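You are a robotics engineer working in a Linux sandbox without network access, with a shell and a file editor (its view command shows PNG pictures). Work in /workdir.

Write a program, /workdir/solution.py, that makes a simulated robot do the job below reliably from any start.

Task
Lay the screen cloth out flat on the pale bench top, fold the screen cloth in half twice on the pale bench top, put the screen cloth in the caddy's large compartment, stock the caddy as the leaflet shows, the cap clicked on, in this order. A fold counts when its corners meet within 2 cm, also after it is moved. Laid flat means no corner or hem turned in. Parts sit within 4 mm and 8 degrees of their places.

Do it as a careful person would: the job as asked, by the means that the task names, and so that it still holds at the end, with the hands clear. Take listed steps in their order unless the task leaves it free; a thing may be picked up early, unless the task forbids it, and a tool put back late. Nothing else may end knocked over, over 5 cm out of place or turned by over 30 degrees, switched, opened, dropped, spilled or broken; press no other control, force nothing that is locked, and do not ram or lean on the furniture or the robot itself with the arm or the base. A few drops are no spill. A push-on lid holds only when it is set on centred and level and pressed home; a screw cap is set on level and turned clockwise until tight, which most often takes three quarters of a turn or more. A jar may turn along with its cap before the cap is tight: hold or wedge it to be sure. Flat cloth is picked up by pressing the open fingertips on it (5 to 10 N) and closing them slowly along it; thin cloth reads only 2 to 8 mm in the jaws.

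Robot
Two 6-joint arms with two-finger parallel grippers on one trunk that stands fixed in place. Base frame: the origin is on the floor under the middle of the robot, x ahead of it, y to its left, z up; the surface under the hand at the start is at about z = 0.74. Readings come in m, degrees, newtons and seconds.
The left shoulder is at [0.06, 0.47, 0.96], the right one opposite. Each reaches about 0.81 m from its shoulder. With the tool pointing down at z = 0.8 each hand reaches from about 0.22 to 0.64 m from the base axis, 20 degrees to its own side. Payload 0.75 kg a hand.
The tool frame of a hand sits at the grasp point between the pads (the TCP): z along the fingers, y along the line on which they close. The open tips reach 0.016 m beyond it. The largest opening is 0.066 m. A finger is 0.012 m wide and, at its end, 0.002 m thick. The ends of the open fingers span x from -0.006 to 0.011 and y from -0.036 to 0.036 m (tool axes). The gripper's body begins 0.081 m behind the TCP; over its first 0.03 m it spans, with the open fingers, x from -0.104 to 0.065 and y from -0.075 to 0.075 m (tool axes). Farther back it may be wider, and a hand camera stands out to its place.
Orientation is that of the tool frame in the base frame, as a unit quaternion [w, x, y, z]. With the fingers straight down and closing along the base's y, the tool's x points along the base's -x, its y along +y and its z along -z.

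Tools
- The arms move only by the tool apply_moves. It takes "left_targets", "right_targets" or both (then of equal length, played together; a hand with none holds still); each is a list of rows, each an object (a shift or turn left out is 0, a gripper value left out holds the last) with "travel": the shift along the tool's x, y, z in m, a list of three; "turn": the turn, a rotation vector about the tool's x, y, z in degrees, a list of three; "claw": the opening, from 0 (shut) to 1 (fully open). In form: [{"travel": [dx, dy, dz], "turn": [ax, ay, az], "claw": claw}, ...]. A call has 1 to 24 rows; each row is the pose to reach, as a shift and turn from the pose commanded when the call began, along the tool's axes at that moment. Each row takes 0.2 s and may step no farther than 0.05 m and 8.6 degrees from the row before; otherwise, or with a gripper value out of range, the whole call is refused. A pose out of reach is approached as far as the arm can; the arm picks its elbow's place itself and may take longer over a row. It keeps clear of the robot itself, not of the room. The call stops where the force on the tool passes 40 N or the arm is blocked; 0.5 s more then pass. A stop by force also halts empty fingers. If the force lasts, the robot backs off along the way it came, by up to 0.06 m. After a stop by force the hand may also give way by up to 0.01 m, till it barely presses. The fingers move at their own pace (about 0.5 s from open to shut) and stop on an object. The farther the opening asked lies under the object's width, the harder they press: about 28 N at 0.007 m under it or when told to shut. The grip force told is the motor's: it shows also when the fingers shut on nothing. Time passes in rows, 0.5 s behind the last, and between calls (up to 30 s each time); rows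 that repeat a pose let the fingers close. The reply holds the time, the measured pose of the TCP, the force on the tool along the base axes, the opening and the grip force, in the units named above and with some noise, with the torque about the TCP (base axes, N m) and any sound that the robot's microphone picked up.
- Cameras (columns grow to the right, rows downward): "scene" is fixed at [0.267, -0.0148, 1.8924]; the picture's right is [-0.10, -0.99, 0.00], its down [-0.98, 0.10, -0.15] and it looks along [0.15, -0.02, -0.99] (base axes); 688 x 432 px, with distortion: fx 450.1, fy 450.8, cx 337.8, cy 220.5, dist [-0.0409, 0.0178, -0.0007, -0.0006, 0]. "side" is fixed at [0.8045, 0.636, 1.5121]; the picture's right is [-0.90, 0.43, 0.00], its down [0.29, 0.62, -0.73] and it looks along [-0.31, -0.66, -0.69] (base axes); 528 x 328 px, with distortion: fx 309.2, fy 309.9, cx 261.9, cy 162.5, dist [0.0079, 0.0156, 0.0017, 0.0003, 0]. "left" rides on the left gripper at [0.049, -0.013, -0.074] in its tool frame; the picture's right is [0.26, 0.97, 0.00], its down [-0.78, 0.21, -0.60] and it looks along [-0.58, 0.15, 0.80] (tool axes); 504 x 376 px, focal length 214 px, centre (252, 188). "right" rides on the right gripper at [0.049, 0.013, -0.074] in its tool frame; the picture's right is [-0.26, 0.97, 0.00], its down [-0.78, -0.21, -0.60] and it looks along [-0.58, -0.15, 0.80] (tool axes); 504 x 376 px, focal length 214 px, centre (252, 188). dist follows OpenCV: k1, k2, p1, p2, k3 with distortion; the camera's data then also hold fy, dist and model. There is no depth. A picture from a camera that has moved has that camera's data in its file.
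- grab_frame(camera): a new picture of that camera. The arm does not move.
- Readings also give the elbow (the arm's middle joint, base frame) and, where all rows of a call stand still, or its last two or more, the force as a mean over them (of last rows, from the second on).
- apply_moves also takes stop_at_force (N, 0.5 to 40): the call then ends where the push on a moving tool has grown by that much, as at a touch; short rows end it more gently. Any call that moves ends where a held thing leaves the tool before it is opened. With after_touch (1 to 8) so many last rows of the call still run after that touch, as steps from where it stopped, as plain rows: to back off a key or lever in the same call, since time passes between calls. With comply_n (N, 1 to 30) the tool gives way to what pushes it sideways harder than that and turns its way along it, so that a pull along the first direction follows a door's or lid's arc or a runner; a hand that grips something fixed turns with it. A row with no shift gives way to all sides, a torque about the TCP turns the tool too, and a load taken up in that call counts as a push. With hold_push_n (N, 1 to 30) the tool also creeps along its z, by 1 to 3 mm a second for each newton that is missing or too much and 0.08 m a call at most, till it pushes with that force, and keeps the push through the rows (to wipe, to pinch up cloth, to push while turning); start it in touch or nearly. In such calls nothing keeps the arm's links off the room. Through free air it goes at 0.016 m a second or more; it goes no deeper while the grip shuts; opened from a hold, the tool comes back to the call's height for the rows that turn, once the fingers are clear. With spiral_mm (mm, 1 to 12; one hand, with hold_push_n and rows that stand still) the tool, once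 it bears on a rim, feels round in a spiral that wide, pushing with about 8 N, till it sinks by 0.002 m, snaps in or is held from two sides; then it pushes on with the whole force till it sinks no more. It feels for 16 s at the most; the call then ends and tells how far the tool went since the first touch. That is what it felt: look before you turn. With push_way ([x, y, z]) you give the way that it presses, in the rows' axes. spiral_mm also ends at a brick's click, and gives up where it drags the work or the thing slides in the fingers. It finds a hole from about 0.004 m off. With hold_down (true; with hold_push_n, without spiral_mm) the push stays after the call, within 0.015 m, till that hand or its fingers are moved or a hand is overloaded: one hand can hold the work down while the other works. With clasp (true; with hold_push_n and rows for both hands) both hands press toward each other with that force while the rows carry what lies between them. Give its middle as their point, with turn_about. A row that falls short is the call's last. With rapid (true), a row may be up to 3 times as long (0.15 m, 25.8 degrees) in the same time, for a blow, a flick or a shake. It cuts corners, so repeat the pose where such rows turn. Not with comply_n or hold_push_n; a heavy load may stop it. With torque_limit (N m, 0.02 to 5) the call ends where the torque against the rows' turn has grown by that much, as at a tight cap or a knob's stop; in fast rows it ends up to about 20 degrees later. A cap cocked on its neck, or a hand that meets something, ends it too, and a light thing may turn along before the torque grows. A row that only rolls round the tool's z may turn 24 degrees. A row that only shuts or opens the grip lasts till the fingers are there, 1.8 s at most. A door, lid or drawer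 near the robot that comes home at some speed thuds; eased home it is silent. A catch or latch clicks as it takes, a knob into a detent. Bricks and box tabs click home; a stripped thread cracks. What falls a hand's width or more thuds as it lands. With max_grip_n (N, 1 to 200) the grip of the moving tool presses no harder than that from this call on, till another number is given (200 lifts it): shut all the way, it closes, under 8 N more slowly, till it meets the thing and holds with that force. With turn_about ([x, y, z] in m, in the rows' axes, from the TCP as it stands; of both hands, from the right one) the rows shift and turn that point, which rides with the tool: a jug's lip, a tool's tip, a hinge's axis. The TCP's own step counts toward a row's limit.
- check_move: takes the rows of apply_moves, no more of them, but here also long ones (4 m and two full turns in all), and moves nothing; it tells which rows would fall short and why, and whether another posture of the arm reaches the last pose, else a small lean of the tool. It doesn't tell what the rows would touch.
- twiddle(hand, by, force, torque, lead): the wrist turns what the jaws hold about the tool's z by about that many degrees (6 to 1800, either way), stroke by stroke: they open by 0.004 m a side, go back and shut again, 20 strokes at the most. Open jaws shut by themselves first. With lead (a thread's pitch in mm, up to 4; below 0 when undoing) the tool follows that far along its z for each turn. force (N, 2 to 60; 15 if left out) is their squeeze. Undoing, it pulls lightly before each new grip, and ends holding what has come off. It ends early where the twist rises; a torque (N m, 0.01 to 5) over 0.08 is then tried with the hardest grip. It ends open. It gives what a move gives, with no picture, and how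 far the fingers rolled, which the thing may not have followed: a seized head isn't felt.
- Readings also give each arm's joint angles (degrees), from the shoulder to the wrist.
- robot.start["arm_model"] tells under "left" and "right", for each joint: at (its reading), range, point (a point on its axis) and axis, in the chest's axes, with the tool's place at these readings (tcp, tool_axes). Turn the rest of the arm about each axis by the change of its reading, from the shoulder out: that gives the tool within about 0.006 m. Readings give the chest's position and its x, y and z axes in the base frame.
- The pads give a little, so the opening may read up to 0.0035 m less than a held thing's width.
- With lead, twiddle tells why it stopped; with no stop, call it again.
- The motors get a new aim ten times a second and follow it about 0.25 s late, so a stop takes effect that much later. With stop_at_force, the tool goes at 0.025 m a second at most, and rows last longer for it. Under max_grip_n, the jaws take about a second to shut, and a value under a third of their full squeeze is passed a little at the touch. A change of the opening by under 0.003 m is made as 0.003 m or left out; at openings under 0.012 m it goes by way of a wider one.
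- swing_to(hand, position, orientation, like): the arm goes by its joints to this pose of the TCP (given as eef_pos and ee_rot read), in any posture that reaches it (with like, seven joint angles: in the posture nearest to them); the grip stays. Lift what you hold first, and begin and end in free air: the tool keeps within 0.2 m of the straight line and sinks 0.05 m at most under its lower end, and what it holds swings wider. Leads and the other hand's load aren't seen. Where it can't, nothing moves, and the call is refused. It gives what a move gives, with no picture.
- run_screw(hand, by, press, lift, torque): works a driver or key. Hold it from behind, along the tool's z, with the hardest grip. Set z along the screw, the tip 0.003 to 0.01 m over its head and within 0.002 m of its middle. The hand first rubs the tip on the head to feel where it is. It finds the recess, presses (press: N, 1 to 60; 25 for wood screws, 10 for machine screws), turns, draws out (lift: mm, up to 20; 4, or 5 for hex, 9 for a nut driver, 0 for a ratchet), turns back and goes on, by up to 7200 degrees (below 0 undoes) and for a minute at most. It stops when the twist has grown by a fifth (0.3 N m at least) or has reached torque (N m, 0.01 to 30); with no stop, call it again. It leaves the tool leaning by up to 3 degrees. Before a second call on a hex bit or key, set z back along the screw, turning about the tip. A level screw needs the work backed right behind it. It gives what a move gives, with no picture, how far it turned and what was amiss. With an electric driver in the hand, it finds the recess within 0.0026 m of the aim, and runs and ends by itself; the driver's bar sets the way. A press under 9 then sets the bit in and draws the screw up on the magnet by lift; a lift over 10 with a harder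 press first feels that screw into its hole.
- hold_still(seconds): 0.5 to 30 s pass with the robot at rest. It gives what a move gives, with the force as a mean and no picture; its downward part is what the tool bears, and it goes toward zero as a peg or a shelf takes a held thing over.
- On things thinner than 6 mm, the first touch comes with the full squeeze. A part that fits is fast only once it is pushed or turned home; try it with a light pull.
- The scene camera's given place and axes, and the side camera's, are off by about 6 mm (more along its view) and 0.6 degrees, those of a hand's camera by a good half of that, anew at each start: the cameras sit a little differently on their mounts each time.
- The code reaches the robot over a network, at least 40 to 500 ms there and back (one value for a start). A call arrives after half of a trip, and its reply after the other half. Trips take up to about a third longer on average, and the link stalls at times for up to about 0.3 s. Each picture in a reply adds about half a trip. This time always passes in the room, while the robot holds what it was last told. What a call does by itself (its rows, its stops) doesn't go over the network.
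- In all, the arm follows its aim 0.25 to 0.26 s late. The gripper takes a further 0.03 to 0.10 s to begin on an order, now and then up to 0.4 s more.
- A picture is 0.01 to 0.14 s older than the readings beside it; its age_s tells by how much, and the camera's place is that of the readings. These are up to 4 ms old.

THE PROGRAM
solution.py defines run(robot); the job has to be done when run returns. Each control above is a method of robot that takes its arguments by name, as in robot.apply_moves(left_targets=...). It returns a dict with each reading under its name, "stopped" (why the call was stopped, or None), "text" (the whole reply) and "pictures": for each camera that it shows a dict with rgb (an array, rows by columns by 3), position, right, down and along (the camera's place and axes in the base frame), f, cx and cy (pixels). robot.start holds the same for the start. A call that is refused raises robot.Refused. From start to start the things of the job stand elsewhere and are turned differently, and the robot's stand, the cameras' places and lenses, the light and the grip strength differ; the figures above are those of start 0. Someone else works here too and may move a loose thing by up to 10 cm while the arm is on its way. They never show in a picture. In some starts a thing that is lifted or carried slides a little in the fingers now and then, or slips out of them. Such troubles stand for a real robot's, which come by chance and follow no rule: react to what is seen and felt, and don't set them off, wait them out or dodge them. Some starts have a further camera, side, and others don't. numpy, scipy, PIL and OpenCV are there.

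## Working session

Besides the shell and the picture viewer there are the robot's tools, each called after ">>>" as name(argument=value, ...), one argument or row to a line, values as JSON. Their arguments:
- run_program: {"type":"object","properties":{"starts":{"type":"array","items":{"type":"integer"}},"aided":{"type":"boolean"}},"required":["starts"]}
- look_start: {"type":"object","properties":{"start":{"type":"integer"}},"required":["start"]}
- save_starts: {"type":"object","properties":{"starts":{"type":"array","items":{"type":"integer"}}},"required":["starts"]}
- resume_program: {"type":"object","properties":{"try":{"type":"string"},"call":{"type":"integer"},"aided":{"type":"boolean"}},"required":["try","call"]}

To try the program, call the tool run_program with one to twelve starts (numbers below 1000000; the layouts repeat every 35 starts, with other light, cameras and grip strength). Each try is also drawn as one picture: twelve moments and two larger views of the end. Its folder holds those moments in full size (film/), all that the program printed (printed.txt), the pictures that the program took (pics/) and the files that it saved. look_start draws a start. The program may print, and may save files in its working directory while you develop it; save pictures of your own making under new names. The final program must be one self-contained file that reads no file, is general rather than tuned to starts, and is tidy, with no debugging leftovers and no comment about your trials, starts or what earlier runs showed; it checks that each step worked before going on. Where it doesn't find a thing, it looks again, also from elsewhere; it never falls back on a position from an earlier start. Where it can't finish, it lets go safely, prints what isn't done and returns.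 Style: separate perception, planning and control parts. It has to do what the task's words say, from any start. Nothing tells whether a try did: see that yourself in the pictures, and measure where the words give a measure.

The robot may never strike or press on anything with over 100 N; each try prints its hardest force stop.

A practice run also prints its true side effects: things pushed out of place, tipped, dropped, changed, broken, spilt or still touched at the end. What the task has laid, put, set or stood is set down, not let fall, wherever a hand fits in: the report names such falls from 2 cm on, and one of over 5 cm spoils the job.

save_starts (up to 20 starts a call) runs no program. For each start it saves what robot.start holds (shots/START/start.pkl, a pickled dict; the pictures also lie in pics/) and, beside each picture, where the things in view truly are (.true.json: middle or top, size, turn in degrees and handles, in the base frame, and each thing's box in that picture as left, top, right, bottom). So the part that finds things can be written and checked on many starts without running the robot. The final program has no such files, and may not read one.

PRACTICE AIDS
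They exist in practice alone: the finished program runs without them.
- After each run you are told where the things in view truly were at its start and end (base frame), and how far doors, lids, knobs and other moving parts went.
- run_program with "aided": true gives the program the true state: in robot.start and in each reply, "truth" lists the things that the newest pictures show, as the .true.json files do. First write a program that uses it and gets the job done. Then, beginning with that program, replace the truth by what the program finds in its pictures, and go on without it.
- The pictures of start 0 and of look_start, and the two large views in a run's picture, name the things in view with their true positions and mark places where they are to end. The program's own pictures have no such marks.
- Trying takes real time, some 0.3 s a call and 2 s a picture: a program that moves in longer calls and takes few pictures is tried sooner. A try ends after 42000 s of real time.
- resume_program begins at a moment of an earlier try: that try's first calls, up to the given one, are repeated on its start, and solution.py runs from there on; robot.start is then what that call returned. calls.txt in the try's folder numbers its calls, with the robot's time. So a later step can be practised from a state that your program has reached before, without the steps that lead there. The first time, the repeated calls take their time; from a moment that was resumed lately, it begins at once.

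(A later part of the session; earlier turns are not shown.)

View /workdir/view/a.png

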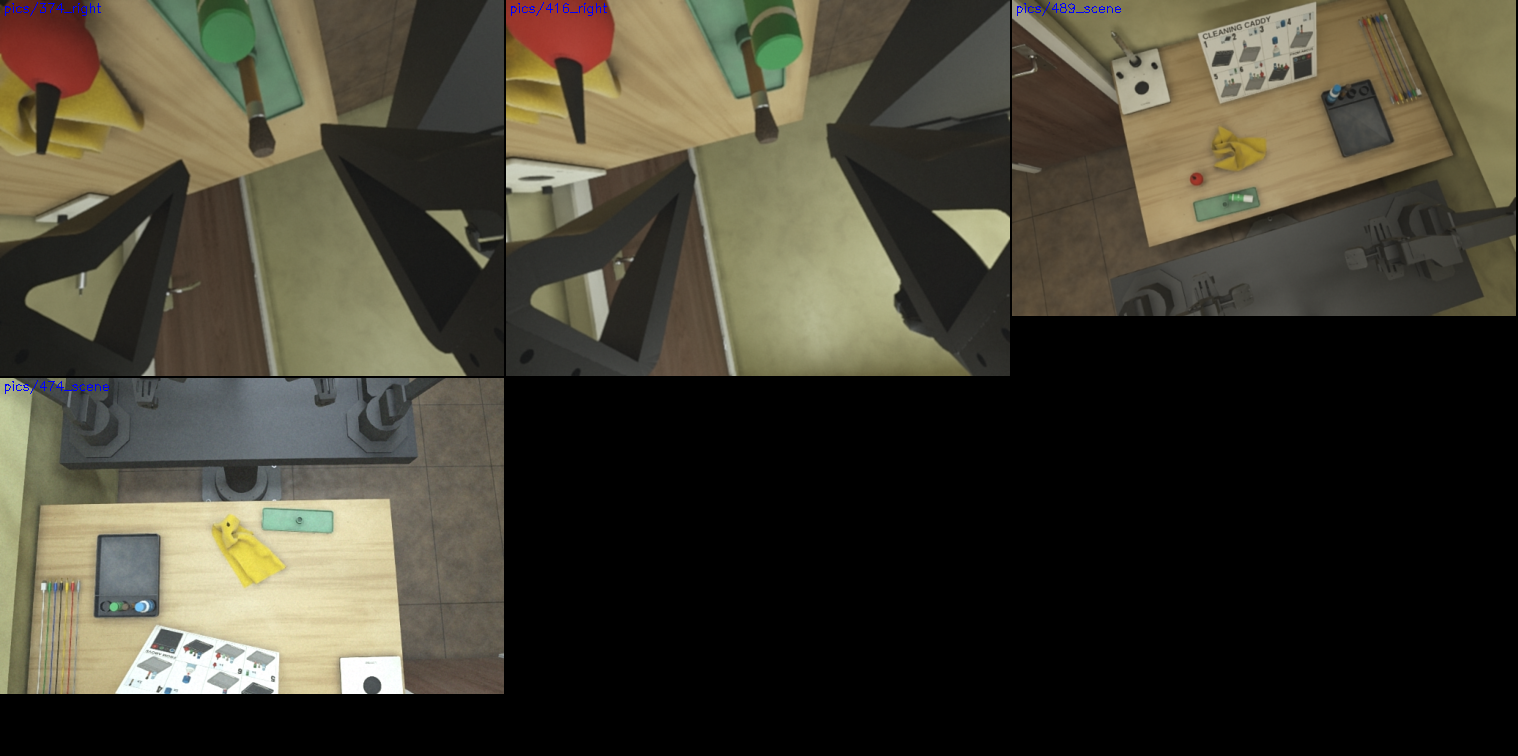

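```bash
cd /workdir; cat src/32_plan_parts.py src/31_plan_hands.py
```

```text
# ======================================================================================
# Planning: taking a part from one place to another
# ======================================================================================

PADS = np.array([TIP[0], 0.0, 0.0])          # midway between the pads, in tool axes
CARRY_Z = BENCH_Z + 0.044                    # a foot at this height passes over the tray and the caddy
OVER_CADDY_Z = BENCH_Z + 0.053


def wide_opening(part):
    return min(part.grip_width + 0.022, FULL_OPENING)


def narrow_opening(part):
    return min(max(part.grip_width + 0.012, 0.03), FULL_OPENING)


def grasp_pose(sighting, yaw, lean):
    """The hand on a part. The lean is that against the part's axis; on a lying part the yaw is 0 or 180."""
    frame = np.eye(3) if sighting.standing else rot_z(heading(sighting.axis)) @ rot_y(sighting.tilt)
    axes = frame @ hand_axes(yaw, lean)
    pose = Pose(sighting.at(sighting.part.grip_height) - axes @ PADS, axes)
    floor = (sighting.balls() @ [0, 0, 1, -1]).min()
    too_low = floor + 0.002 - (pose.tip[2] - 0.005 * abs(axes[2, 0]))
    return pose.shifted(axes[:, 2] * max(too_low, 0) / axes[2, 2])


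def drawn_back(pose, z=SAFE_Z - 0.012):
    """The pose from which the hand comes in along its fingers, with its tips above all that stands near."""
    shift = pose.axes[:, 2] * max(z - pose.tip[2], 0.04) / min(pose.axes[2, 2], -0.5)
    return pose.shifted(np.minimum(shift, [0.02, 1, 1]))


def backed_off(poses, side):
    """The same for one of two hands, farther from the other one if they would come too close."""
    away = unit((2 * poses[side].place - poses["left"].place - poses["right"].place) * [1, 1, 0])
    options = [drawn_back(poses[side]).shifted(way * away) for way in np.arange(0, 0.09, 0.02)]
    return max(options, key=lambda pose: min(arms_apart({**poses, side: pose}), 0.018))


def grasp_cost(errors, pose, opening, solids, cloth):
    """What speaks against a grasp and the way to it; None if it cannot be made."""
    way = [Pose(place, pose.axes) for place in np.linspace(pose.place, drawn_back(pose).place, 5)]
    spare = min(reach_left(errors, step) for step in (way[0], way[-1], pose.shifted(UP * 0.05)))
    if spare < 2:
        return None
    balls = np.vstack([hand_balls(step, opening) for step in way])
    room = clearance(balls, solids)
    if room < 0.002 or (pose.point(HAND_BALLS[:, :3])[:, 2] - HAND_BALLS[:, 3]).min() < BENCH_Z + 0.006:
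        return None
    fingers = pose.point(TIP + np.outer([-1, 1], [0, opening / 2, 0]))
    on_cloth = max(cloth.depth(fingers).max() + 0.012, 0) if cloth else 0
    twist = wrap(heading(-pose.axes[:, 0]) - heading(pose.place - SHOULDER[errors.side]))
    return (max(0.02 - room, 0) / 0.01) ** 2 + (max(12 - spare, 0) / 10) ** 2 + on_cloth / 0.01 + (twist / 120) ** 2


def grasps(errors, sighting, lean, opening, solids, cloth=None):
    """The costs and the yaws of the grasps with a given lean, best first."""
    yaws = range(0, 360, 15) if sighting.standing else [0 if lean > 0 else 180]
    costs = [(grasp_cost(errors, grasp_pose(sighting, yaw, lean), opening, solids, cloth), yaw) for yaw in yaws]
    return sorted(option for option in costs if option[0] is not None)


def can_turn(errors, start, goal):
    """Whether the wrist can follow from one pose to the other with a part that is kept level."""
    return all(reach_left(errors, pose) > 1.5 for pose in level_path(errors.side, start, goal, [])[::2])


@dataclass
class Transfer:
    """How one hand takes a part and where it brings it."""
    side: str
    lean: float
    take_yaw: float
    goal: Sighting
    put_yaw: float
    cost: float


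def plan_transfer(errors, bench, sighting, goals, failed=()):
    """The best way to take a part to the first of the goals that can be reached; None if none can."""
    part, solids = sighting.part, bench.solids(without=[sighting.part])
    to_stand = bool(goals) and goals[0].standing
    leans = part.leans if sighting.standing else (52, 58, -48, -54) if to_stand else (90, -90, 70, -70, 110, -110, 52, -52, 128)
    takes = []
    for lean in leans:
        tries = sum((plan.side, plan.lean) == (errors.side, lean) for plan in failed)
        for cost, yaw in grasps(errors, sighting, lean, wide_opening(part), solids, bench.cloth)[:6]:
            hand = grasp_pose(sighting, yaw, lean)
            lifted = raising_path(errors, hand, sighting, solids) if to_stand and not sighting.standing else [hand.shifted(UP * 0.044)]
            takes += [(lean, yaw, cost + 2 * tries, lifted[-1])] if lifted else []
    for goal in goals if takes else ():
        on_bottle = goal.foot[2] > CARRY_Z
        around_goal = bench.solids(without=[part, BOTTLE]) if on_bottle else solids
        puts = {lean: grasps(errors, goal, lean, narrow_opening(part), around_goal) for lean in {take[0] for take in takes}}
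        plans = [(Transfer(errors.side, lean, yaw, goal, put_yaw, cost + put_cost + (lean / (11 if on_bottle else 40)) ** 2), hand)
                 for lean, yaw, cost, hand in takes for put_cost, put_yaw in puts[lean]]
        for plan, hand in sorted(plans, key=lambda item: item[0].cost)[:80]:
            if can_turn(errors, hand, grasp_pose(goal, plan.put_yaw, plan.lean).shifted(UP * 0.044)):
                return plan
    return None


def raising_path(errors, hand, held, solids):
    """A way to lift a lying part and stand it upright in the air; None if there is none."""
    raised = hand.shifted(UP * 0.045)
    upright = Sighting(held.part, at_height(raised.point(PADS), CARRY_Z), UP)
    goals = [pose_to_put(hand, held, upright, yaw) for yaw in range(0, 360, 20)]
    for goal in sorted(goals, key=lambda goal: length(turn_vector(hand.axes.T @ goal.axes))):
        path = straight(raised, goal, 0.08) if reach_left(errors, goal) > 6 else []
        if path and all(reach_left(errors, pose) > 1 and clearance(loaded_balls(hand, held, pose), solids) > 0.003
                        for pose in path[::-2]):
            return straight(hand, raised, 0.08) + path
    return None


def loaded_balls(hand, held, pose):
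    """A hand and the part that it holds, when the hand has gone to another pose."""
    return np.vstack([hand_balls(pose, held.part.grip_width), held.carried(hand, pose).balls()])


def pose_to_put(hand, held, goal, yaw):
    """The hand's pose that brings the part it holds upright to a goal, with the fingers closing across the yaw."""
    across = unit(np.cross(hand.axes[:, 1], held.axis))
    now = np.array([across, np.cross(held.axis, across), held.axis]).T
    axes = rot_z(yaw) @ now.T @ hand.axes
    return Pose(goal.foot - axes @ hand.local(held.foot), axes)


def level_path(side, start, goal, vias, speed=0.16):
    """Poses that turn only about the upright while the hand goes by way of some places."""
    swivel = lambda pose: wrap(heading(pose.axes[:, 1]) - 90 - heading(pose.place - SHOULDER[side]))
    turn = swivel(goal) - swivel(start) + heading(goal.place - SHOULDER[side]) - heading(start.place - SHOULDER[side])
    places = np.array([start.place, *vias, goal.place])
    way = np.r_[0, np.cumsum(length(np.diff(places, axis=0)) + 1e-6)]
    rest = turn_vector((rot_z(turn) @ start.axes).T @ goal.axes)
    count = int(max(way[-1] / (speed * ROW_TIME), abs(turn) / 7) * 1.6) + 2
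    return [Pose(np.array([np.interp(t * way[-1], way, column) for column in places.T]),
                 rot_z(t * turn) @ start.axes @ turn_matrix(t * rest)) for t in eased(count)]


def carry_path(errors, hand, held, goal, solids):
    """A way for a hand with a part: low, round what stands in the way, else over it. None if there is none."""
    solids = [solid for solid in solids if solid.top > CARRY_Z]
    room = lambda pose: clearance(loaded_balls(hand, held, pose), solids)
    ends = [(end.place, min(room(end) - 0.001, 0.002)) for end in (hand, goal)]

    def fits(path, margin):
        return all(reach_left(errors, pose) > 0.5 and
                   room(pose) > min(margin, *(least + 0.4 * length(pose.place - place) for place, least in ends))
                   for pose in path[len(path) // 2::2] + path[:len(path) // 2:2])

    z = max(hand.place[2], goal.place[2])
    detour = lambda via: length(via - hand.place) + length(via - goal.place)
    vias = sorted((np.array([x, y, z]) for x in np.arange(0.28, 0.67, 0.048) for y in np.arange(-0.62, 0.5, 0.06)), key=detour)
    over = hand.place[2] + SAFE_Z - 0.02 - held.foot[2]
    routes = [[]] + [[via] for via in vias[:70]] + [[at_height(hand.place, over), at_height(goal.place, over)]]
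    for margin, route in itertools.product((0.018, 0.006), routes):
        path = level_path(errors.side, hand, goal, route)
        if fits(path, margin):
            return path
    return None


def free_spots(bench, part, keep_out, cost):
    """Places on the bench where a part could stand with room for a hand round it, cheapest first."""
    spots = np.array([bench.place(back, right) for back in np.arange(0.06, 0.42, 0.02) for right in np.arange(0.07, 1.11, 0.02)])
    solids = bench.solids(without=[part])
    room = np.min([solid.beside(spots) - (0.025 if solid.top < CARRY_Z else 0.045) for solid in solids], 0)
    free = room > part.grip_width / 2
    for solid in keep_out:
        free &= solid.beside(spots) > 0
    if bench.cloth:
        free &= bench.cloth.depth(spots) < -0.015 - bench.berth
    spots = spots[free][np.argsort(cost(spots[free]) - 2 * np.minimum(room[free], 0.05))]
    chosen = []
    for spot in spots:
        if len(chosen) < 8 and all(length(spot - other) > 0.035 for other in chosen):
            chosen.append(spot)
    return [resting(part, spot, BENCH_Z) for spot in chosen]


def plan_shift(errors, bench, sighting, keep_out, cost):
    """How to stand a part on the cheapest free spot; else how to lay it where it can be stood up. None if neither works."""
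    part, failed = sighting.part, bench.failed[sighting.part]
    too_far = lambda side, spots, slack: 20 * np.maximum(abs(length(spots - SHOULDER[side][:2]) - 0.44) - slack, 0)
    for side in SIDES:
        goals = free_spots(bench, part, keep_out, lambda spots: cost(spots) + too_far(side, spots, 0.17))
        plan = plan_transfer(errors[side], bench, sighting, goals, failed)
        if plan:
            return plan
    for side in () if sighting.standing else SIDES:
        spots = free_spots(bench, part, [], lambda spots: length(spots - sighting.middle[:2]) + too_far(side, spots, 0.06))
        for spot, bearing in itertools.product(spots, range(0, 360, 45)):
            goal = resting(part, spot.foot, BENCH_Z, bearing)
            plan = plan_transfer(errors[side], bench, sighting, [goal], failed)
            if plan and plan_transfer(errors[side], bench, goal, [spot]):
                return plan
    return None


def peeping_pose(rig_arm, bench, hand, held, view, pose, solids):
    """A pose close to the given one from which the camera sees the rim of the held part's socket past the part."""
    mount, best = rig_arm.camera_on_hand(), None
    for shift in sorted(itertools.product((0, 0.02, -0.02), (0, -0.025, 0.025, -0.045, 0.045)), key=length):
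        there = pose.shifted(at_height(shift, 0))
        load, balls = held.carried(hand, there), loaded_balls(hand, held, there)
        if reach_left(rig_arm, there) > 1.5 and clearance(balls, [solid for solid in solids if solid.top > CARRY_Z]) > 0.006:
            seen = view.without(False)
            seen.pose = Pose(there.point(mount.place), there.axes @ mount.axes)
            share = rim_in_view(bench.without_seated(hide(seen, load, margin=5)), bench.caddy, held.part).mean()
            if best is None or share > best[0] + 0.1:
                best = share, there
    return best[1] if best else pose


# ======================================================================================
# Planning: pinches, and ways for one or two hands that hold the cloth
# ======================================================================================

PINCH_OPENING = 0.035
ROW_STEP = 0.03
WRIST_REACH = 0.592


def lean_to_reach(side, tips, hand=HAND + TIP[2], reach=WRIST_REACH):
    """How far the fingers must lean away from the shoulder to bring their tips to these points; 180 out of reach."""
    way = np.asarray(tips) - SHOULDER[side]
    share = (length(way) ** 2 + hand ** 2 - reach ** 2) / (2 * hand * length(way))
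    lean = np.degrees(np.arctan2(way[..., 2], length(way[..., :2])) + np.arcsin(np.clip(share, -1, 1)))
    return np.where(share < 0.99, lean, 180.0)


def reaching(errors, tip, yaw, tilt=0.0, roll=0.0):
    """A pose with the fingers tilted towards the heading yaw and rolled to the right of it,
    and leaning outwards no more than they must; or None."""
    radial = rot_z(heading(tip - SHOULDER[errors.side]))
    axes = radial.T @ hand_axes(yaw, tilt) @ rot_x(roll)
    out, across, up = axes[:, 2] * (HAND + TIP[2])
    least = lean_to_reach(errors.side, tip, np.hypot(out, up), np.sqrt(WRIST_REACH ** 2 - across ** 2))
    for lean in np.arange(max(least - np.degrees(np.arctan2(out, -up)), 0), 95, 2.0):
        pose = Pose.with_tip(tip, radial @ rot_y(-lean) @ axes)
        if reach_left(errors, pose) > 1.5:
            return pose
    return None


def level_tilt(side, tip, yaw):
    """The least tilt with which level fingertips reach a point; 0 if there is none."""
    tilts = np.array(sorted(range(-32, 42, 2), key=abs))
    wrists = [Pose.with_tip(tip, hand_axes(yaw, tilt)).point([0, 0, -HAND]) for tilt in tilts]
    return float(tilts[np.argmax(length(np.array(wrists) - SHOULDER[side]) < WRIST_REACH)])


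def filled_in(keys, turning=6.0):
    """Rows from key to key; a key is x, y, z, a heading, and anything else that changes evenly."""
    keys = np.array(keys, float)
    counts = np.maximum(length(np.diff(keys[:, :3], axis=0)) / ROW_STEP, abs(np.diff(keys[:, 3])) / turning).astype(int) + 1
    return np.vstack([np.linspace(a, b, count + 1)[1:] for a, b, count in zip(keys, keys[1:], counts)])


def hand_path(errors, rows):
    """Poses for rows of x, y, z, yaw, tilt and perhaps roll; None if one is out of reach."""
    path = []
    for row in rows:
        path.append(reaching(errors, np.array(row[:3]), *row[3:]))
        if path[-1] is None:
            return None
    return path


def bar_tip(side, key):
    """Where a hand's tips are for a key of the bar: the middle, heading and length of the line from left to right."""
    return np.r_[key[:2] + MIRROR[side] * key[4] / 2 * direction(key[3]), key[2]]


def bar_paths(errors, keys, twists, tilts=(0, 0)):
    """Poses of both hands for keys of the bar. Near the bench they tilt further, if that keeps the fingertips level."""
    paths = {}
    low = np.array(keys)[:, 2] < BENCH_Z + 0.05
    level = [max([tilt] + [level_tilt(side, bar_tip(side, key), key[3] + twists[side]) for key in np.array(keys)[low]], key=abs)
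             for side, tilt in zip(SIDES, tilts)]
    rows = filled_in(np.c_[keys, np.where(low[:, None], level, tilts)])
    for i, side in enumerate(SIDES):
        paths[side] = hand_path(errors[side], [[*bar_tip(side, row), row[3] + twists[side], row[5 + i]] for row in rows])
        if paths[side] is None:
            return None
    return paths


def paths_clear(paths, solids, margin=0.003):
    """Whether there are paths, and hands with shut fingers keep clear of each other and of the solids on them."""
    if paths is None or None in paths.values():
        return False
    some = {side: path[::-2] for side, path in paths.items()}
    return (all(clearance(hand_balls(pose, 0.004), solids) > margin for path in some.values() for pose in path)
            and (len(some) == 1 or paths_apart(some) > 0.008))


@dataclass
class Spot:
    """A place on the cloth to pinch. The fingers raise a ridge with this heading, give or take the slack."""
    place: np.ndarray
    ridge: float
    slack: float = 30.0
    opening: float = PINCH_OPENING
    floor: float = BENCH_Z


@dataclass
class Pinch:
    """A way to pinch a spot with both fingertips on the bench."""
    place: np.ndarray
    yaw: float
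    tilt: float
    opening: float
    cost: float = 0.0
    floor: float = BENCH_Z
    roll: float = 0.0

    def above(self, height):
        """The pose with the fingertips' lowest edge so high over the floor."""
        lowest = 0.005 * abs(np.sin(np.radians(self.tilt)))
        return Pose.with_tip(at_height(self.place, self.floor + height + lowest), hand_axes(self.yaw, self.tilt) @ rot_x(self.roll))

    def dipping(self, way, angle):
        """The same with the hand rolled, so that the finger on the side of the heading way is the lower."""
        return replace(self, roll=angle * np.sign(wrap(way - self.yaw)))

    def key(self, height):
        return [*self.place, self.floor + height, self.yaw, self.tilt]

    def hovering(self, errors):
        return reaching(errors, at_height(self.place, SAFE_Z), self.yaw, self.tilt)

    def possible(self, errors, solids):
        return (all(reach_left(errors, self.above(height)) > 1 for height in (-0.004, 0.035))
                and self.hovering(errors) is not None
                and all(clearance(hand_balls(self.above(height), self.opening + 0.004), solids) > 0.003
                        for height in (0, 0.03, 0.07)))


def pinches(errors, spot, solids):
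    """The ways for one hand to pinch a spot, best first."""
    found, radial = [], heading(spot.place - SHOULDER[errors.side][:2])
    if lean_to_reach(errors.side, at_height(spot.place, BENCH_Z)) > 42:
        return found
    for flip, off in itertools.product((0, 180), np.arange(-90, 90, 15.0)):
        yaw = radial + wrap(spot.ridge + flip + off - radial)
        least = level_tilt(errors.side, at_height(spot.place, BENCH_Z), yaw)
        for tilt in (least + np.copysign(more, least) for more in (0, 12, 24)) if abs(off) <= spot.slack else ():
            cost = (off / 40) ** 2 + (tilt / 35) ** 2 + ((yaw - radial) / 200) ** 2
            option = Pinch(spot.place, yaw, tilt, spot.opening, cost, spot.floor)
            if abs(tilt) < 42 and option.possible(errors, solids):
                found.append(option)
                break
    return sorted(found, key=lambda option: option.cost)


def both_fit(errors, grips):
    """Whether the hands can come to their pinches together."""
    over = {side: grip.hovering(errors[side]) for side, grip in grips.items()}
    return (min(arms_apart(over), arms_apart({side: grip.above(0) for side, grip in grips.items()})) > 0.016
            and transit({side: stowed(side) for side in SIDES}, over, 0.25) is not None)


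def pinch_pairs(errors, spots, solids):
    """The ways to pinch two spots, the first with the left hand, best first."""
    left = pinches(errors["left"], spots[0], solids)
    right = pinches(errors["right"], spots[1], solids) if left else []
    for pair in sorted(itertools.product(left, right), key=lambda pair: pair[0].cost + pair[1].cost):
        if both_fit(errors, dict(zip(SIDES, pair))):
            yield dict(zip(SIDES, pair))


def bar_between(grips, height=0.0):
    """The key of the bar between two pinches, and each hand's yaw against it."""
    left, right = (grips[side].place for side in SIDES)
    way = -90 + wrap(heading(right - left) + 90)
    return np.r_[(left + right) / 2, BENCH_Z + height, way, length(right - left)], {side: grips[side].yaw - way for side in SIDES}


def room_at(bench, places):
    """How far places on the bench are from its edges and from the things on it."""
    solids = [bench.tray, bench.caddy, *bench.standing()]
    return np.min([solid.beside(places) - 0.06 * (solid.top > CARRY_Z) for solid in solids]
                  + [places[..., 0] - bench.corner[0] + 0.005, bench.corner[0] + 0.46 - places[..., 0]], axis=0)


def over_work_area(errors, bench, z):
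    place = bench.work_area().middle / 2 + [0.18, 0.01 - 0.05 * MIRROR[errors.side]]
    return reaching(errors, at_height(place, z), heading(place - SHOULDER[errors.side][:2]))


def paying_out(hang, end=0.008):
    """Ways back from the end, and heights, along which a hanging cloth first grazes the bench and is then paid out."""
    return [(hang + 0.04, hang + 0.012), (hang - 0.025, hang - 0.02), (0.42 * hang, max(0.55 * hang, end + 0.03)), (0.0, end)]


@dataclass
class Trail:
    """How a hanging cloth is to be laid down behind the fingertips."""
    steps: list             # the fingertips' ways back from the end, and their heights
    shape: list             # the cloth's outline about the end: ahead, to the left
    ways: dict              # the headings in which the fingertips may travel, each with a cost
    rate: object = None     # gives further costs for ends and a heading, if it matters where the cloth lies

    def keys(self, end, way, *rest):
        return np.array([[*(end - back * direction(way)), BENCH_Z + height, *rest] for back, height in self.steps])

    def sites(self, bench, sides, gap=0.0):
        """Costs, ends and headings, best first."""
        grid = Grid(bench.place(0.02, 0.84), bench.place(0.42, 0.26), 0.0125)
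        ends, sites = grid.xy.reshape(-1, 2), []
        outline = resampled(np.array(self.shape), 0.03)
        for way, cost in self.ways.items():
            room = room_at(bench, ends[:, None] + outline @ rot_z(way)[:2, :2].T).min(1)
            cost = cost + (self.rate(ends, way) if self.rate else 0) + (np.maximum(0.022 - room, 0) / 0.012) ** 2
            for side, (back, height) in itertools.product(sides, (self.steps[0], (0, 0.008))):
                tips = ends - back * direction(way) + [0, -MIRROR[side] * gap / 2] @ rot_z(wrap(way, 180))[:2, :2].T
                lean = np.maximum(lean_to_reach(side, at_height(tips, BENCH_Z + height)), 0)
                cost = cost + (lean / (25 if back == 0 else 60)) ** 2 + 50 * (lean > (42 if back == 0 else 90))
                cost = cost + (np.maximum(tips[:, 0] - bench.corner[0] - 0.44, 0) / 0.01) ** 2 + (np.maximum(0.23 - tips[:, 0], 0) / 0.02) ** 2
            sites += [(cost[i], ends[i], way) for i in np.argsort(cost)[:40:5]]
        return sorted(sites, key=lambda site: site[0])
```

```bash
cd /workdir/runs; awk '/STOCKED pump/{exit} {print}' 114_start504/log.txt | grep "\] ease\|sunk\|above" | tail -42 | cut -c1-240; echo;  grep "\] ease\|sunk\|above" 114_start171/log.txt | sed -n 20,62p | cut -c1-240
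```

```text
[266 t489] ease 0.008 [0.8, 0.4, 5.7] err [-0.02  0.3   0.54 -0.01 -0.56 -0.5 ] moved [ 0.04  0.23  0.3   0.01 -0.42 -0.19] way [-0.  -0.8  1.   0.9 -1.  -0.2] trim [ 0.1   0.58 -0.07 -0.07 -0.16 -0.43]
[267 t490] ease 0.005 [-0.3, -0.3, 0.9] err [ 0.03  0.17 -0.14 -0.03  0.02 -0.34] moved [-0.11  0.04  1.43  0.02 -1.24 -0.24] way [-0.8 -1.   1.   1.  -1.  -1. ] trim [ 0.11  0.3  -0.47 -0.07  0.24 -0.03]
[268 t491] ease 0.0025 [-0.1, -1.2, -0.5] err [ 0.14  0.23 -0.52 -0.04  0.46  0.35] moved [-0.16 -0.12  0.99  0.02 -0.98 -0.75] way [-1. -1.  1.  1. -1. -1.] trim [ 0.08  0.15 -0.34 -0.07  0.22  0.28]
[269 t492] ease 0.0 [0.2, -0.8, 1.6] err [ 0.1   0.23 -0.12 -0.04  0.05  0.31] moved [-0.01 -0.07  0.2   0.   -0.13 -0.02] way [-1. -1.  1.  1. -1. -1.] trim [-0.04 -0.06  0.06 -0.07 -0.18 -0.04]
[269 t492] ease again
[271 t495] ease 0.008 [-0.2, 0.4, -1.5] err [ 0.03 -0.44  0.53 -0.18 -0.5   0.27] moved [-0.04  0.09  0.59  0.01 -0.57 -0.05] way [-0.  -0.8  1.   0.9 -1.  -0.2] trim [-0.04 -0.27  0.17 -0.07 -0.22 -0.04]
[272 t496] ease 0.005 [-0.0, 1.0, 0.4] err [-0.05  0.14 -0.18 -0.15  0.21  0.08] moved [ 0.02 -0.67  1.46 -0.03 -1.36  0.13] way [-0.8 -1.   1.   0.9 -1.  -1. ] trim [-0.07  0.13 -0.23 -0.07  0.18 -0.29]
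[273 t497] ease 0.0025 [0.1, -0.4, 0.3] err [ 0.1   0.18 -0.28 -0.15  0.26 -0.02] moved [-0.2  -0.11  0.72  0.01 -0.6   0.04] way [-1. -1.  1.  1. -1. -1.] trim [-0.02  0.01 -0.07  0.07 -0.01 -0.36]
[274 t498] ease 0.0 [0.5, 0.2, 2.3] err [ 0.05  0.15  0.17 -0.15 -0.15 -0.07] moved [-0.01 -0.03  0.16  0.   -0.12 -0.01] way [-1. -1.  1.  1. -1. -1.] trim [-0.11 -0.15  0.18  0.07 -0.25 -0.34]
[274 t498] ease again
[276 t500] ease 0.008 [-0.6, 1.4, -1.8] err [-0.14 -0.42  0.43 -0.05 -0.42 -0.27] moved [ 0.02  0.02  0.62 -0.   -0.64  0.02] way [-0.  -0.8  1.   0.9 -1.  -0.2] trim [-0.11 -0.29  0.02  0.07 -0.11 -0.27]
[277 t502] ease 0.005 [-0.1, -0.6, -0.9] err [ 0.07 -0.05 -0.07 -0.04  0.05 -0.07] moved [-0.27 -0.46  1.25 -0.   -1.13 -0.28] way [-0.8 -1.   1.   0.9 -1.  -1. ] trim [ 0.02  0.09 -0.37  0.07  0.27 -0.03]
[278 t503] ease 0.0025 [0.2, -0.5, 0.1] err [ 0.02  0.14 -0.23  0.08  0.25  0.09] moved [ 0.   -0.26  0.78 -0.12 -0.75 -0.22] way [-1. -1.  1.  1. -1. -1.] trim [-0.05  0.14 -0.31  0.07  0.22  0.04]
[279 t504] ease 0.0 [-0.6, 0.6, 0.1] err [-0.01  0.29 -0.53 -0.15  0.4   0.11] moved [-0.02 -0.22  0.9   0.24 -0.69 -0.08] way [-1. -1.  1.  1. -1. -1.] trim [-0.05  0.01 -0.1  -0.01 -0.01 -0.05]
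[279 t504] above [-2.0, 1.8, 2.6] TRUE([603.0, -356.0] foot 850.0 tilt 2)
[280 t505] sunk 0.009 [3.1, -0.6, -0.5] [ 0.5 -1.   9.8] TRUE([606.0, -358.0] foot 848.0 tilt 1)
[288 t518] ease 0.008 [-1.1, 0.5, -0.5] err [-0.09 -0.3   0.48  0.05 -0.7   0.  ] moved [ 0.09  0.15  0.39 -0.11 -0.31  0.1 ] way [-0.  -0.9  1.   0.9 -1.  -0.2] trim [-0.04 -0.25  0.3   0.13 -0.37 -0.15]
[289 t520] ease 0.005 [-0.1, 0.4, -0.3] err [-0.02 -0.07  0.07 -0.05 -0.06  0.08] moved [-0.13 -0.33  1.18  0.1  -1.31 -0.15] way [-0.8 -1.   1.   0.9 -1.  -1. ] trim [ 0.04  0.02 -0.1   0.08  0.03 -0.15]
[290 t520] ease 0.0025 [0.2, -1.4, -0.1] err [ 0.17 -0.04  0.05 -0.06 -0.07  0.28] moved [-0.25 -0.1   0.64  0.01 -0.53 -0.25] way [-1. -1.  1.  1. -1. -1.] trim [ 0.06  0.08 -0.16  0.12  0.08 -0.23]
[291 t522] ease 0.0 [0.2, -1.6, -0.4] err [ 0.09  0.15 -0.34  0.2   0.35 -0.22] moved [ 0.03 -0.25  1.01 -0.26 -0.97  0.44] way [-1. -1.  1.  1. -1. -1.] trim [-0.09  0.12 -0.2   0.12  0.15 -0.48]
[291 t522] ease again
[293 t524] ease 0.008 [0.5, 1.8, 3.2] err [-0.17  0.07  0.5  -0.02 -0.4  -0.42] moved [ 0.03  0.12  0.07 -0.12 -0.18  0.05] way [-0.  -0.9  1.   0.9 -1.  -0.2] trim [-0.17 -0.01  0.11 -0.06 -0.17 -0.28]
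[294 t525] ease 0.005 [0.8, 0.3, 3.6] err [ 0.04  0.45 -0.14 -0.14  0.21  0.28] moved [-0.26 -0.48  1.4   0.13 -1.27 -0.77] way [-0.8 -1.   1.   0.9 -1.  -1. ] trim [-0.02 -0.07 -0.29 -0.04  0.19  0.09]
[295 t526] ease 0.0025 [0.3, 0.1, 2.4] err [-0.04  0.41 -0.31  0.09  0.28  0.15] moved [ 0.02 -0.04  0.79 -0.23 -0.62  0.07] way [-1. -1.  1.  1. -1. -1.] trim [-0.05 -0.47 -0.16  0.09  0.01 -0.15]
[296 t528] ease 0.0 [0.2, 0.5, 3.7] err [-0.08  0.38  0.01  0.09 -0.12 -0.  ] moved [-0.02 -0.04  0.29  0.   -0.15  0.1 ] way [-1. -1.  1.  1. -1. -1.] trim [-0.02 -0.85  0.11  0.01 -0.25 -0.29]
[296 t528] ease again
[298 t530] ease 0.008 [-1.7, -0.4, -10.1] err [ 0.05 -1.47  0.79 -0.11 -0.75 -0.41] moved [ 0.01  0.05  0.56  0.01 -0.5   0.01] way [-0.  -0.9  1.   0.9 -1.  -0.2] trim [ 0.05 -1.19  0.1  -0.07 -0.14 -0.29]
[299 t531] ease 0.005 [-1.4, -0.1, -6.9] err [ 0.06 -0.71 -0.01 -0.2  -0.02  0.2 ] moved [-0.07 -0.86  1.57  0.1  -1.4  -0.68] way [-0.8 -1.   1.   0.9 -1.  -1. ] trim [ 0.05 -0.79 -0.3  -0.07  0.26  0.08]
[300 t532] ease 0.0025 [-0.7, -0.1, -4.4] err [-0.02 -0.55  0.18  0.05 -0.16  0.06] moved [ 0.03 -0.24  0.44 -0.25 -0.41  0.07] way [-1. -1.  1.  1. -1. -1.] trim [-0.   -0.39 -0.28  0.11  0.28 -0.09]
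[301 t533] ease 0.0 [-0.0, -0.5, -1.9] err [ 0.07 -0.24  0.07 -0.06 -0.01  0.18] moved [-0.15 -0.38  0.72  0.11 -0.69 -0.17] way [-1. -1.  1.  1. -1. -1.] trim [ 0.02  0.01 -0.44  0.07  0.42 -0.15]
[301 t533] above [0.3, -0.5, 0.6] TRUE([606.0, -359.0] foot 847.0 tilt 2)
[302 t535] sunk 0.009 [1.9, 0.2, -1.9] [-0.4  0.   7.5] TRUE([608.0, -358.0] foot 844.0 tilt 8)
[310 t547] ease 0.008 [-0.2, 0.2, 0.7] err [ 0.02  0.44 -0.71 -0.14  0.75  0.17] moved [ 0.05  0.09  0.53 -0.02 -1.09 -0.08] way [-0.1  0.9  1.   0.6 -1.  -0.3] trim [-0.05  0.22 -0.51  0.13  0.43 -0.31]
[311 t548] ease 0.005 [-1.3, 0.4, -3.2] err [-0.07 -0.2  -0.24 -0.    0.11 -0.22] moved [ 0.02  0.65  0.12 -0.12  0.05  0.31] way [-0.9  1.   1.   0.8 -1.  -1. ] trim [-0.06 -0.17 -0.11  0.13  0.03 -0.47]
[312 t549] ease 0.0025 [-0.8, -0.0, -2.4] err [-0.01 -0.16 -0.17 -0.02  0.11 -0.04] moved [-0.12 -0.03  0.41  0.03 -0.49 -0.25] way [-1.  1.  1.  1. -1. -1.] trim [ 0.    0.01  0.11  0.13 -0.07 -0.27]
[313 t550] ease 0.0 [0.1, -0.1, -0.8] err [ 0.02 -0.24  0.3  -0.03 -0.27 -0.01] moved [-0.08  0.09  0.01  0.02 -0.1  -0.09] way [-1.  1.  1.  1. -1. -1.] trim [ 0.01  0.01  0.26  0.15 -0.17 -0.24]
[313 t550] above [-0.5, -1.8, 1.7] TRUE([604.0, -360.0] foot 848.0 tilt 2)
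[314 t552] sunk 0.009 [0.7, 0.6, -6.0] [2.4 0.8 2.8] TRUE([605.0, -359.0] foot 840.0 tilt 6)
[321 t561] ease 0.008 [0.3, -1.1, 0.2] err [ 0.01  0.15 -0.26  0.28  0.28 -0.25] moved [-0.    0.13  1.18  0.01 -1.2   0.01] way [-0.1 -0.5  1.  -0.9 -1.  -0.1] trim [-0.01  0.23 -0.01  0.15  0.08 -0.23]
[322 t562] ease 0.005 [0.4, -0.8, 2.7] err [-0.01  0.12  0.29  0.23 -0.36  0.32] moved [-0.05 -0.05  0.17  0.06 -0.01 -0.63] way [-0.9 -1.   1.  -0.8 -1.  -0.9] trim [-0.01  0.09  0.22  0.15 -0.17 -0.01]
[323 t564] ease 0.0025 [0.0, -0.5, 0.7] err [ 0.01  0.01  0.13  0.11 -0.18  0.24] moved [-0.07  0.06  0.75  0.13 -0.71  0.02] way [-1.  -1.   1.  -0.7 -1.  -1. ] trim [-0.   -0.02 -0.04 -0.07  0.15 -0.29]
[324 t565] ease 0.0 [0.9, -0.3, 0.9] err [ 0.   -0.09  0.33  0.13 -0.17  0.11] moved [-0.05  0.04  0.38 -0.01 -0.54  0.07] way [-1.  -1.   1.  -0.7 -1.  -1. ] trim [-0.01 -0.02 -0.16 -0.17  0.31 -0.29]

[96 t205] sunk 0.009 [0.4, -0.5, -8.5] [1.6 0.4 2.1] TRUE([603.0, -359.0] foot 767.0 tilt 0)
[103 t223] ease 0.008 [0.0, 0.3, -1.9] err [-0.06 -0.48  0.55  0.07 -0.41 -0.04] moved [-0.03  0.14  0.96  0.13 -0.88 -0.13] way [-0.  0.  1. -1. -1. -0.] trim [ 0.02  0.    0.21 -0.01 -0.12 -0.09]
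[104 t224] ease 0.005 [-0.5, -0.5, -3.4] err [ 0.05 -0.17 -0.34 -0.01  0.41 -0.09] moved [-0.17 -0.36  1.57  0.09 -1.45 -0.02] way [-0.8 -0.6  1.  -1.  -1.  -0.8] trim [ 0.08  0.4  -0.19 -0.08  0.25 -0.05]
[105 t225] ease 0.0025 [0.9, 0.3, 3.5] err [-0.03  0.43 -0.12  0.02  0.16 -0.05] moved [ 0.02 -0.64  0.33 -0.04 -0.27 -0.09] way [-1. -1.  1. -1. -1. -1.] trim [ 0.04  0.56  0.11 -0.07 -0.11  0.03]
[106 t226] ease 0.0 [0.3, 0.1, 3.5] err [-0.05  0.26  0.2   0.12 -0.34 -0.22] moved [-0.03  0.15  0.22 -0.1  -0.02  0.11] way [-1. -1.  1. -1. -1. -1.] trim [ 0.06  0.17  0.23 -0.09 -0.26  0.08]
[106 t226] ease again
[108 t228] ease 0.008 [-1.3, -0.2, -4.9] err [ 0.05 -0.28 -0.42 -0.16  0.37  0.09] moved [-0.02 -0.09  1.76  0.13 -1.34  0.01] way [-0.  0.  1. -1. -1. -0.] trim [ 0.1  -0.06  0.05 -0.2   0.05  0.27]
[109 t229] ease 0.005 [-0.6, 0.1, -2.2] err [-0.01 -0.31  0.16 -0.04 -0.18 -0.01] moved [ 0.   -0.02  0.1  -0.12 -0.07  0.03] way [-0.8 -0.6  1.  -1.  -1.  -0.8] trim [ 0.1   0.19  0.42 -0.06 -0.29  0.27]
[110 t230] ease 0.0025 [1.1, -0.0, 3.9] err [ 0.03  0.09  0.59 -0.01 -0.55  0.03] moved [-0.09 -0.43  0.12 -0.03 -0.15 -0.09] way [-1. -1.  1. -1. -1. -1.] trim [ 0.11  0.47  0.28 -0.03 -0.12  0.28]
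[111 t231] ease 0.0 [-0.2, -0.5, 1.6] err [ 0.05  0.3  -0.26  0.    0.09 -0.  ] moved [-0.07 -0.23  1.39 -0.01 -1.16 -0.02] way [-1. -1.  1. -1. -1. -1.] trim [ 0.08  0.39 -0.12 -0.02  0.28  0.25]
[111 t231] above [-0.1, -0.5, 4.1] TRUE([603.0, -360.0] foot 779.0 tilt 0)
[112 t233] sunk 0.009 [0.8, -0.9, -9.0] [0.3 0.5 1.5] TRUE([603.0, -360.0] foot 766.0 tilt 0)
[113 t234] sunk 0.015 [0.7, -0.2, -14.3] [0.4 0.5 1.2] TRUE([604.0, -360.0] foot 761.0 tilt 0)
[114 t236] sunk 0.03270000000000001 [0.9, -0.6, -31.2] [-3.8 -1.   4.7] TRUE([604.0, -359.0] foot 744.0 tilt 0)
[148 t304] ease 0.008 [-0.6, 1.9, 0.3] err [-0.16  0.06 -0.06 -0.12 -0.01  0.23] moved [-0.02  0.05  0.67  0.25 -0.62  0.01] way [-0.1  0.9  1.   0.6 -1.  -0.4] trim [-0.07  0.06 -0.11  0.09  0.1   0.21]
[149 t305] ease 0.005 [-0.0, -0.6, 0.4] err [ 0.12 -0.03  0.16 -0.19 -0.24  0.5 ] moved [-0.35  0.1   0.37  0.09 -0.36 -0.35] way [-1.   1.   1.   0.8 -1.  -1. ] trim [ 0.08  0.   -0.06  0.19  0.11  0.21]
[150 t306] ease 0.0025 [0.8, -1.7, -0.8] err [ 0.04 -0.   -0.18  0.44  0.38 -0.21] moved [ 0.02 -0.02  0.82 -0.61 -1.11  0.64] way [-1.  1.  1.  1. -1. -1.] trim [-0.02  0.03 -0.2   0.36  0.33 -0.19]
[151 t307] ease 0.0 [-0.5, -1.1, -1.5] err [ 0.05 -0.05 -0.2   0.16  0.12 -0.11] moved [-0.06  0.07  0.49  0.3  -0.23 -0.18] way [-1.  1.  1.  1. -1. -1.] trim [-0.02  0.03 -0.04 -0.03 -0.01 -0.  ]
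[151 t307] ease again
[153 t309] ease 0.008 [-0.1, 2.9, 0.1] err [-0.23 -0.02  0.04 -0.2   0.08 -0.06] moved [ 0.05 -0.04  1.24 -0.02 -1.09  0.09] way [-0.1  0.6  1.   0.3 -1.  -0.4] trim [-0.07  0.08  0.14 -0.18 -0.11  0.09]
[154 t310] ease 0.005 [-0.1, 0.3, -0.7] err [ 0.06 -0.04 -0.07 -0.28  0.11  0.36] moved [-0.36  0.02  0.7   0.1  -0.62 -0.5 ] way [-1.   0.7  1.   0.6 -1.  -1. ] trim [ 0.14  0.1   0.1  -0.18 -0.19  0.15]
[155 t312] ease 0.0025 [-0.8, 0.3, -1.3] err [-0.01 -0.02 -0.2  -0.11  0.11  0.08] moved [ 0.02 -0.    0.61 -0.15 -0.49  0.21] way [-1.   0.8  1.   0.8 -1.  -1. ] trim [ 0.08  0.1   0.16  0.07 -0.29 -0.18]
[156 t312] ease 0.0 [-0.1, 1.1, -0.7] err [-0.04 -0.06 -0.03 -0.22  0.1   0.08] moved [-0.03  0.05  0.3   0.13 -0.48 -0.07] way [-1.  1.  1.  1. -1. -1.] trim [ 0.09  0.1   0.34  0.17 -0.38 -0.25]
[156 t312] ease again
[158 t315] ease 0.008 [0.8, -1.5, 0.8] err [ 0.11 -0.09  0.32  0.17 -0.26 -0.44] moved [ 0.04  0.05  0.93 -0.18 -1.09  0.25] way [-0.1  0.6  1.   0.3 -1.  -0.4] trim [ 0.13  0.15  0.37  0.37 -0.47 -0.33]
[159 t316] ease 0.005 [-0.2, -0.8, -0.1] err [ 0.04 -0.02  0.04  0.11 -0.15  0.19] moved [-0.   -0.06  0.87  0.08 -0.7  -0.71] way [-1.   0.7  1.   0.6 -1.  -1. ] trim [ 0.03  0.24  0.09  0.21 -0.23  0.07]
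[160 t317] ease 0.0025 [0.6, -0.2, 0.3] err [-0.02 -0.03  0.12  0.17  0.01 -0.03] moved [ 0.    0.02  0.4  -0.04 -0.65  0.15] way [-1.   0.8  1.   0.8 -1.  -1. ] trim [ 0.03  0.26  0.05  0.12 -0.09 -0.1 ]
[161 t318] ease 0.0 [-0.3, 0.6, -0.0] err [-0.03  0.02 -0.04 -0.11  0.01  0.17] moved [-0.05 -0.04  0.64  0.29 -0.5  -0.27] way [-1.  1.  1.  1. -1. -1.] trim [ 0.05  0.26 -0.06 -0.03 -0.1  -0.07]
[161 t318] above [-1.1, 0.3, 2.5] TRUE([603.0, -360.0] foot 850.0 tilt 0)
[162 t320] sunk 0.009 [0.1, 0.4, -6.5] [0.8 1.2 1.6] TRUE([604.0, -360.0] foot 841.0 tilt 0)
[170 t332] ease 0.008 [-0.2, 0.3, -1.0] err [-0.1  -0.06 -0.08  0.2   0.11 -0.43] moved [ 0.02  0.17  1.16 -0.03 -1.33  0.07] way [-0.1  0.9  1.  -0.1 -1.  -0.4] trim [ 0.07  0.24 -0.02  0.06 -0.11 -0.22]
[171 t333] ease 0.005 [0.4, -0.4, 0.2] err [-0.01 -0.06  0.16  0.19 -0.12 -0.35] moved [-0.16  0.    0.35  0.03 -0.36 -0.16] way [-1.   1.   1.   0.1 -1.  -1. ] trim [ 0.16  0.3   0.05  0.06 -0.22  0.17]
[172 t334] ease 0.0025 [0.3, -0.4, 1.0] err [ 0.15 -0.06  0.31 -0.33 -0.37  0.69] moved [-0.22  0.01  0.33  0.54 -0.24 -1.12] way [-1.   1.   1.   0.3 -1.  -1. ] trim [ 0.18  0.3  -0.09 -0.11 -0.11  0.49]
[173 t335] ease 0.0 [-0.3, -1.3, -1.2] err [ 0.05 -0.05 -0.13  0.22  0.05  0.46] moved [ 0.05  0.01  0.91 -0.54 -0.9   0.16] way [-1.   1.   1.   0.5 -1.  -1. ] trim [ 0.04  0.3  -0.37  0.19  0.22  0.09]
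[173 t335] ease again
[175 t337] ease 0.008 [-0.8, 1.5, -1.2] err [-0.14 -0.15  0.06 -0.07 -0.16 -0.36] moved [ 0.01  0.18  0.79  0.01 -0.63  0.02] way [-0.1  0.6  1.  -0.1 -1.  -0.4] trim [-0.01  0.3  -0.25 -0.01  0.18 -0.31]
[176 t338] ease 0.005 [-0.1, 0.6, -1.3] err [-0.09 -0.1  -0.08  0.08  0.16 -0.4 ] moved [-0.12 -0.04  0.73 -0.13 -0.91 -0.05] way [-1.   0.7  1.   0.1 -1.  -1. ] trim [ 0.12  0.43 -0.31  0.05  0.32  0.02]
[177 t340] ease 0.0025 [0.1, -1.1, 0.0] err [ 0.17 -0.05  0.11 -0.17 -0.18  0.41] moved [-0.32 -0.04  0.29  0.27 -0.15 -0.88] way [-1.   0.8  1.   0.3 -1.  -1. ] trim [ 0.2   0.51 -0.24 -0.02  0.18  0.37]
[178 t341] ease 0.0 [0.1, -0.9, -0.8] err [ 0.15 -0.11  0.07 -0.16 -0.07  0.36] moved [-0.03  0.08  0.52 -0.   -0.6  -0.02] way [-1.   1.   1.   0.5 -1.  -1. ] trim [ 0.04  0.56 -0.34  0.14  0.35  0.  ]
[178 t341] above [-0.8, -1.1, 1.7] TRUE([603.0, -360.0] foot 849.0 tilt 0)
[179 t342] sunk 0.009 [2.3, 0.0, -1.3] [1.1 1.1 6. ] TRUE([606.0, -359.0] foot 846.0 tilt 2)
[187 t354] ease 0.008 [0.1, 0.1, 3.5] err [-0.05  0.6  -0.47  0.13  0.47  0.1 ] moved [ 0.03  0.01  1.01 -0.15 -1.01  0.01] way [-0.1  1.   1.   0.3 -1.  -0.5] trim [ 0.04  0.66 -0.4   0.14  0.41  0.  ]
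[188 t355] ease 0.005 [0.5, 0.5, 3.1] err [-0.09  0.4  -0.19  0.15  0.27  0.03] moved [-0.03  0.23  0.26  0.01 -0.38 -0.02] way [-1.   1.   1.   0.6 -1.  -1. ] trim [0.09 0.26 0.   0.02 0.01 0.  ]
```

```bash
cd /workdir/runs; grep "take\|MISHAP" 113_start504/log.txt | cut -c1-200; grep -n "swab" 114_start504/log.txt | cut -c1-200; sed -n 372,378p 114_start504/calls.txt | cut -c1-300;  grep "does not get to" 0[6-9]*/log.txt 113*/log.txt | cut -c1-120 | tail -20; grep -n "HAND_BALLS" -B1 -A12 ../src/30_plan_base.py | head -80
```

```text
[68 t144] take screen cleaner left 12 315 300 seen ([316.2, 347.2, 740.0], 0, 0.83) TRUE([312.0, 353.0] foot 740.0 tilt 0)
[93 t198] take screen cleaner right 0 60 15 seen ([343.0, -67.0, 740.0], 0, 0.77) TRUE([344.0, -65.0] foot 740.0 tilt 0)
[115 t255] take pump cap left 12 330 300 seen ([503.5, 186.2, 740.0], 0, 0.82) TRUE([501.0, 192.0] foot 740.0 tilt 0)
[144 t305] take pump cap right 0 45 15 seen ([345.0, -67.1, 740.0], 0, 0.84) TRUE([345.0, -65.0] foot 740.0 tilt 0)
[183 t373] take dusting brush right 38 105 60 seen ([319.4, 164.8, 744.0], 0, 0.21) TRUE([318.0, 165.0] foot 744.0 tilt 0)
[207 t428] take swab tube right 12 60 60 seen ([295.6, 77.0, 744.0], 0, 0.71) TRUE([295.0, 80.0] foot 744.0 tilt 0)
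[233 t484] take air bulb right 22 15 45 seen ([410.0, 51.8, 740.0], 0, 0.78) TRUE([409.0, 55.0] foot 740.0 tilt 0)
290:<run_path>.Trouble: no hand can get at the swab tube
292:[448 t813] END ['put the swab tube in its place', 'put the air bulb in its place'] real 1276
372 666.1 s swing_to
373 670.2 s apply_moves
374 670.4 s grab_frame
375 670.7 s grab_frame
376 675.8 s apply_moves
377 676.0 s grab_frame
378 679.8 s apply_moves
066_start25/log.txt:[516 t1008] MISHAP the hand does not get to the swab tube
22-
23:HAND_BALLS = np.vstack([ball_box([-0.042, -0.075, -0.125], [0.042, 0.075, -0.081], 0.02),
24-                        ball_box([-0.04, -0.04, -0.2], [0.04, 0.04, -0.125], 0.035),
25-                        ball_box([-0.116, -0.026, -0.145], [-0.04, 0.026, -0.085], 0.025),
26-                        ball_box([0.03, -0.03, -0.11], [0.068, 0.03, -0.066], 0.018), [[0, 0, -HAND, 0.042]]])
27-
28-
29-def hand_balls(pose, opening):
30-    """The hand as balls (x, y, z, radius) in the base frame. The fingers taper towards their tips."""
31-    rise = np.array([0.002, 0.008, 0.015, 0.024, 0.035, 0.048, 0.063, 0.08])
32-    radius = 0.002 + 0.19 * rise
33-    fingers = [np.c_[TIP[0] + edge * 0.004 + 0 * rise, sign * (opening / 2 + radius), TIP[2] - rise, radius]
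34-               for sign in (-1, 1) for edge in (-1, 1)]
35:    balls = np.vstack([*fingers, HAND_BALLS])
36-    return np.c_[pose.point(balls[:, :3]), balls[:, 3]]
37-
38-
39-def arm_balls(side, pose, opening=FULL_OPENING):
40-    joints, wrist = inverse(side, pose), pose.place - HAND * pose.axes[:, 2]
41-    elbow = SHOULDER[side] + rot_z(MIRROR[side] * joints[0]) @ rot_y(joints[1]) @ UPPER_ARM
42-    return np.vstack([hand_balls(pose, opening), np.c_[np.linspace(wrist, elbow, 7), np.full(7, 0.042)]])
43-
44-
45-def arms_apart(poses):
46-    left, right = (arm_balls(side, poses[side]) for side in SIDES)
47-    return float((cdist(left[:, :3], right[:, :3]) - left[:, 3:] - right[:, 3]).min())
```

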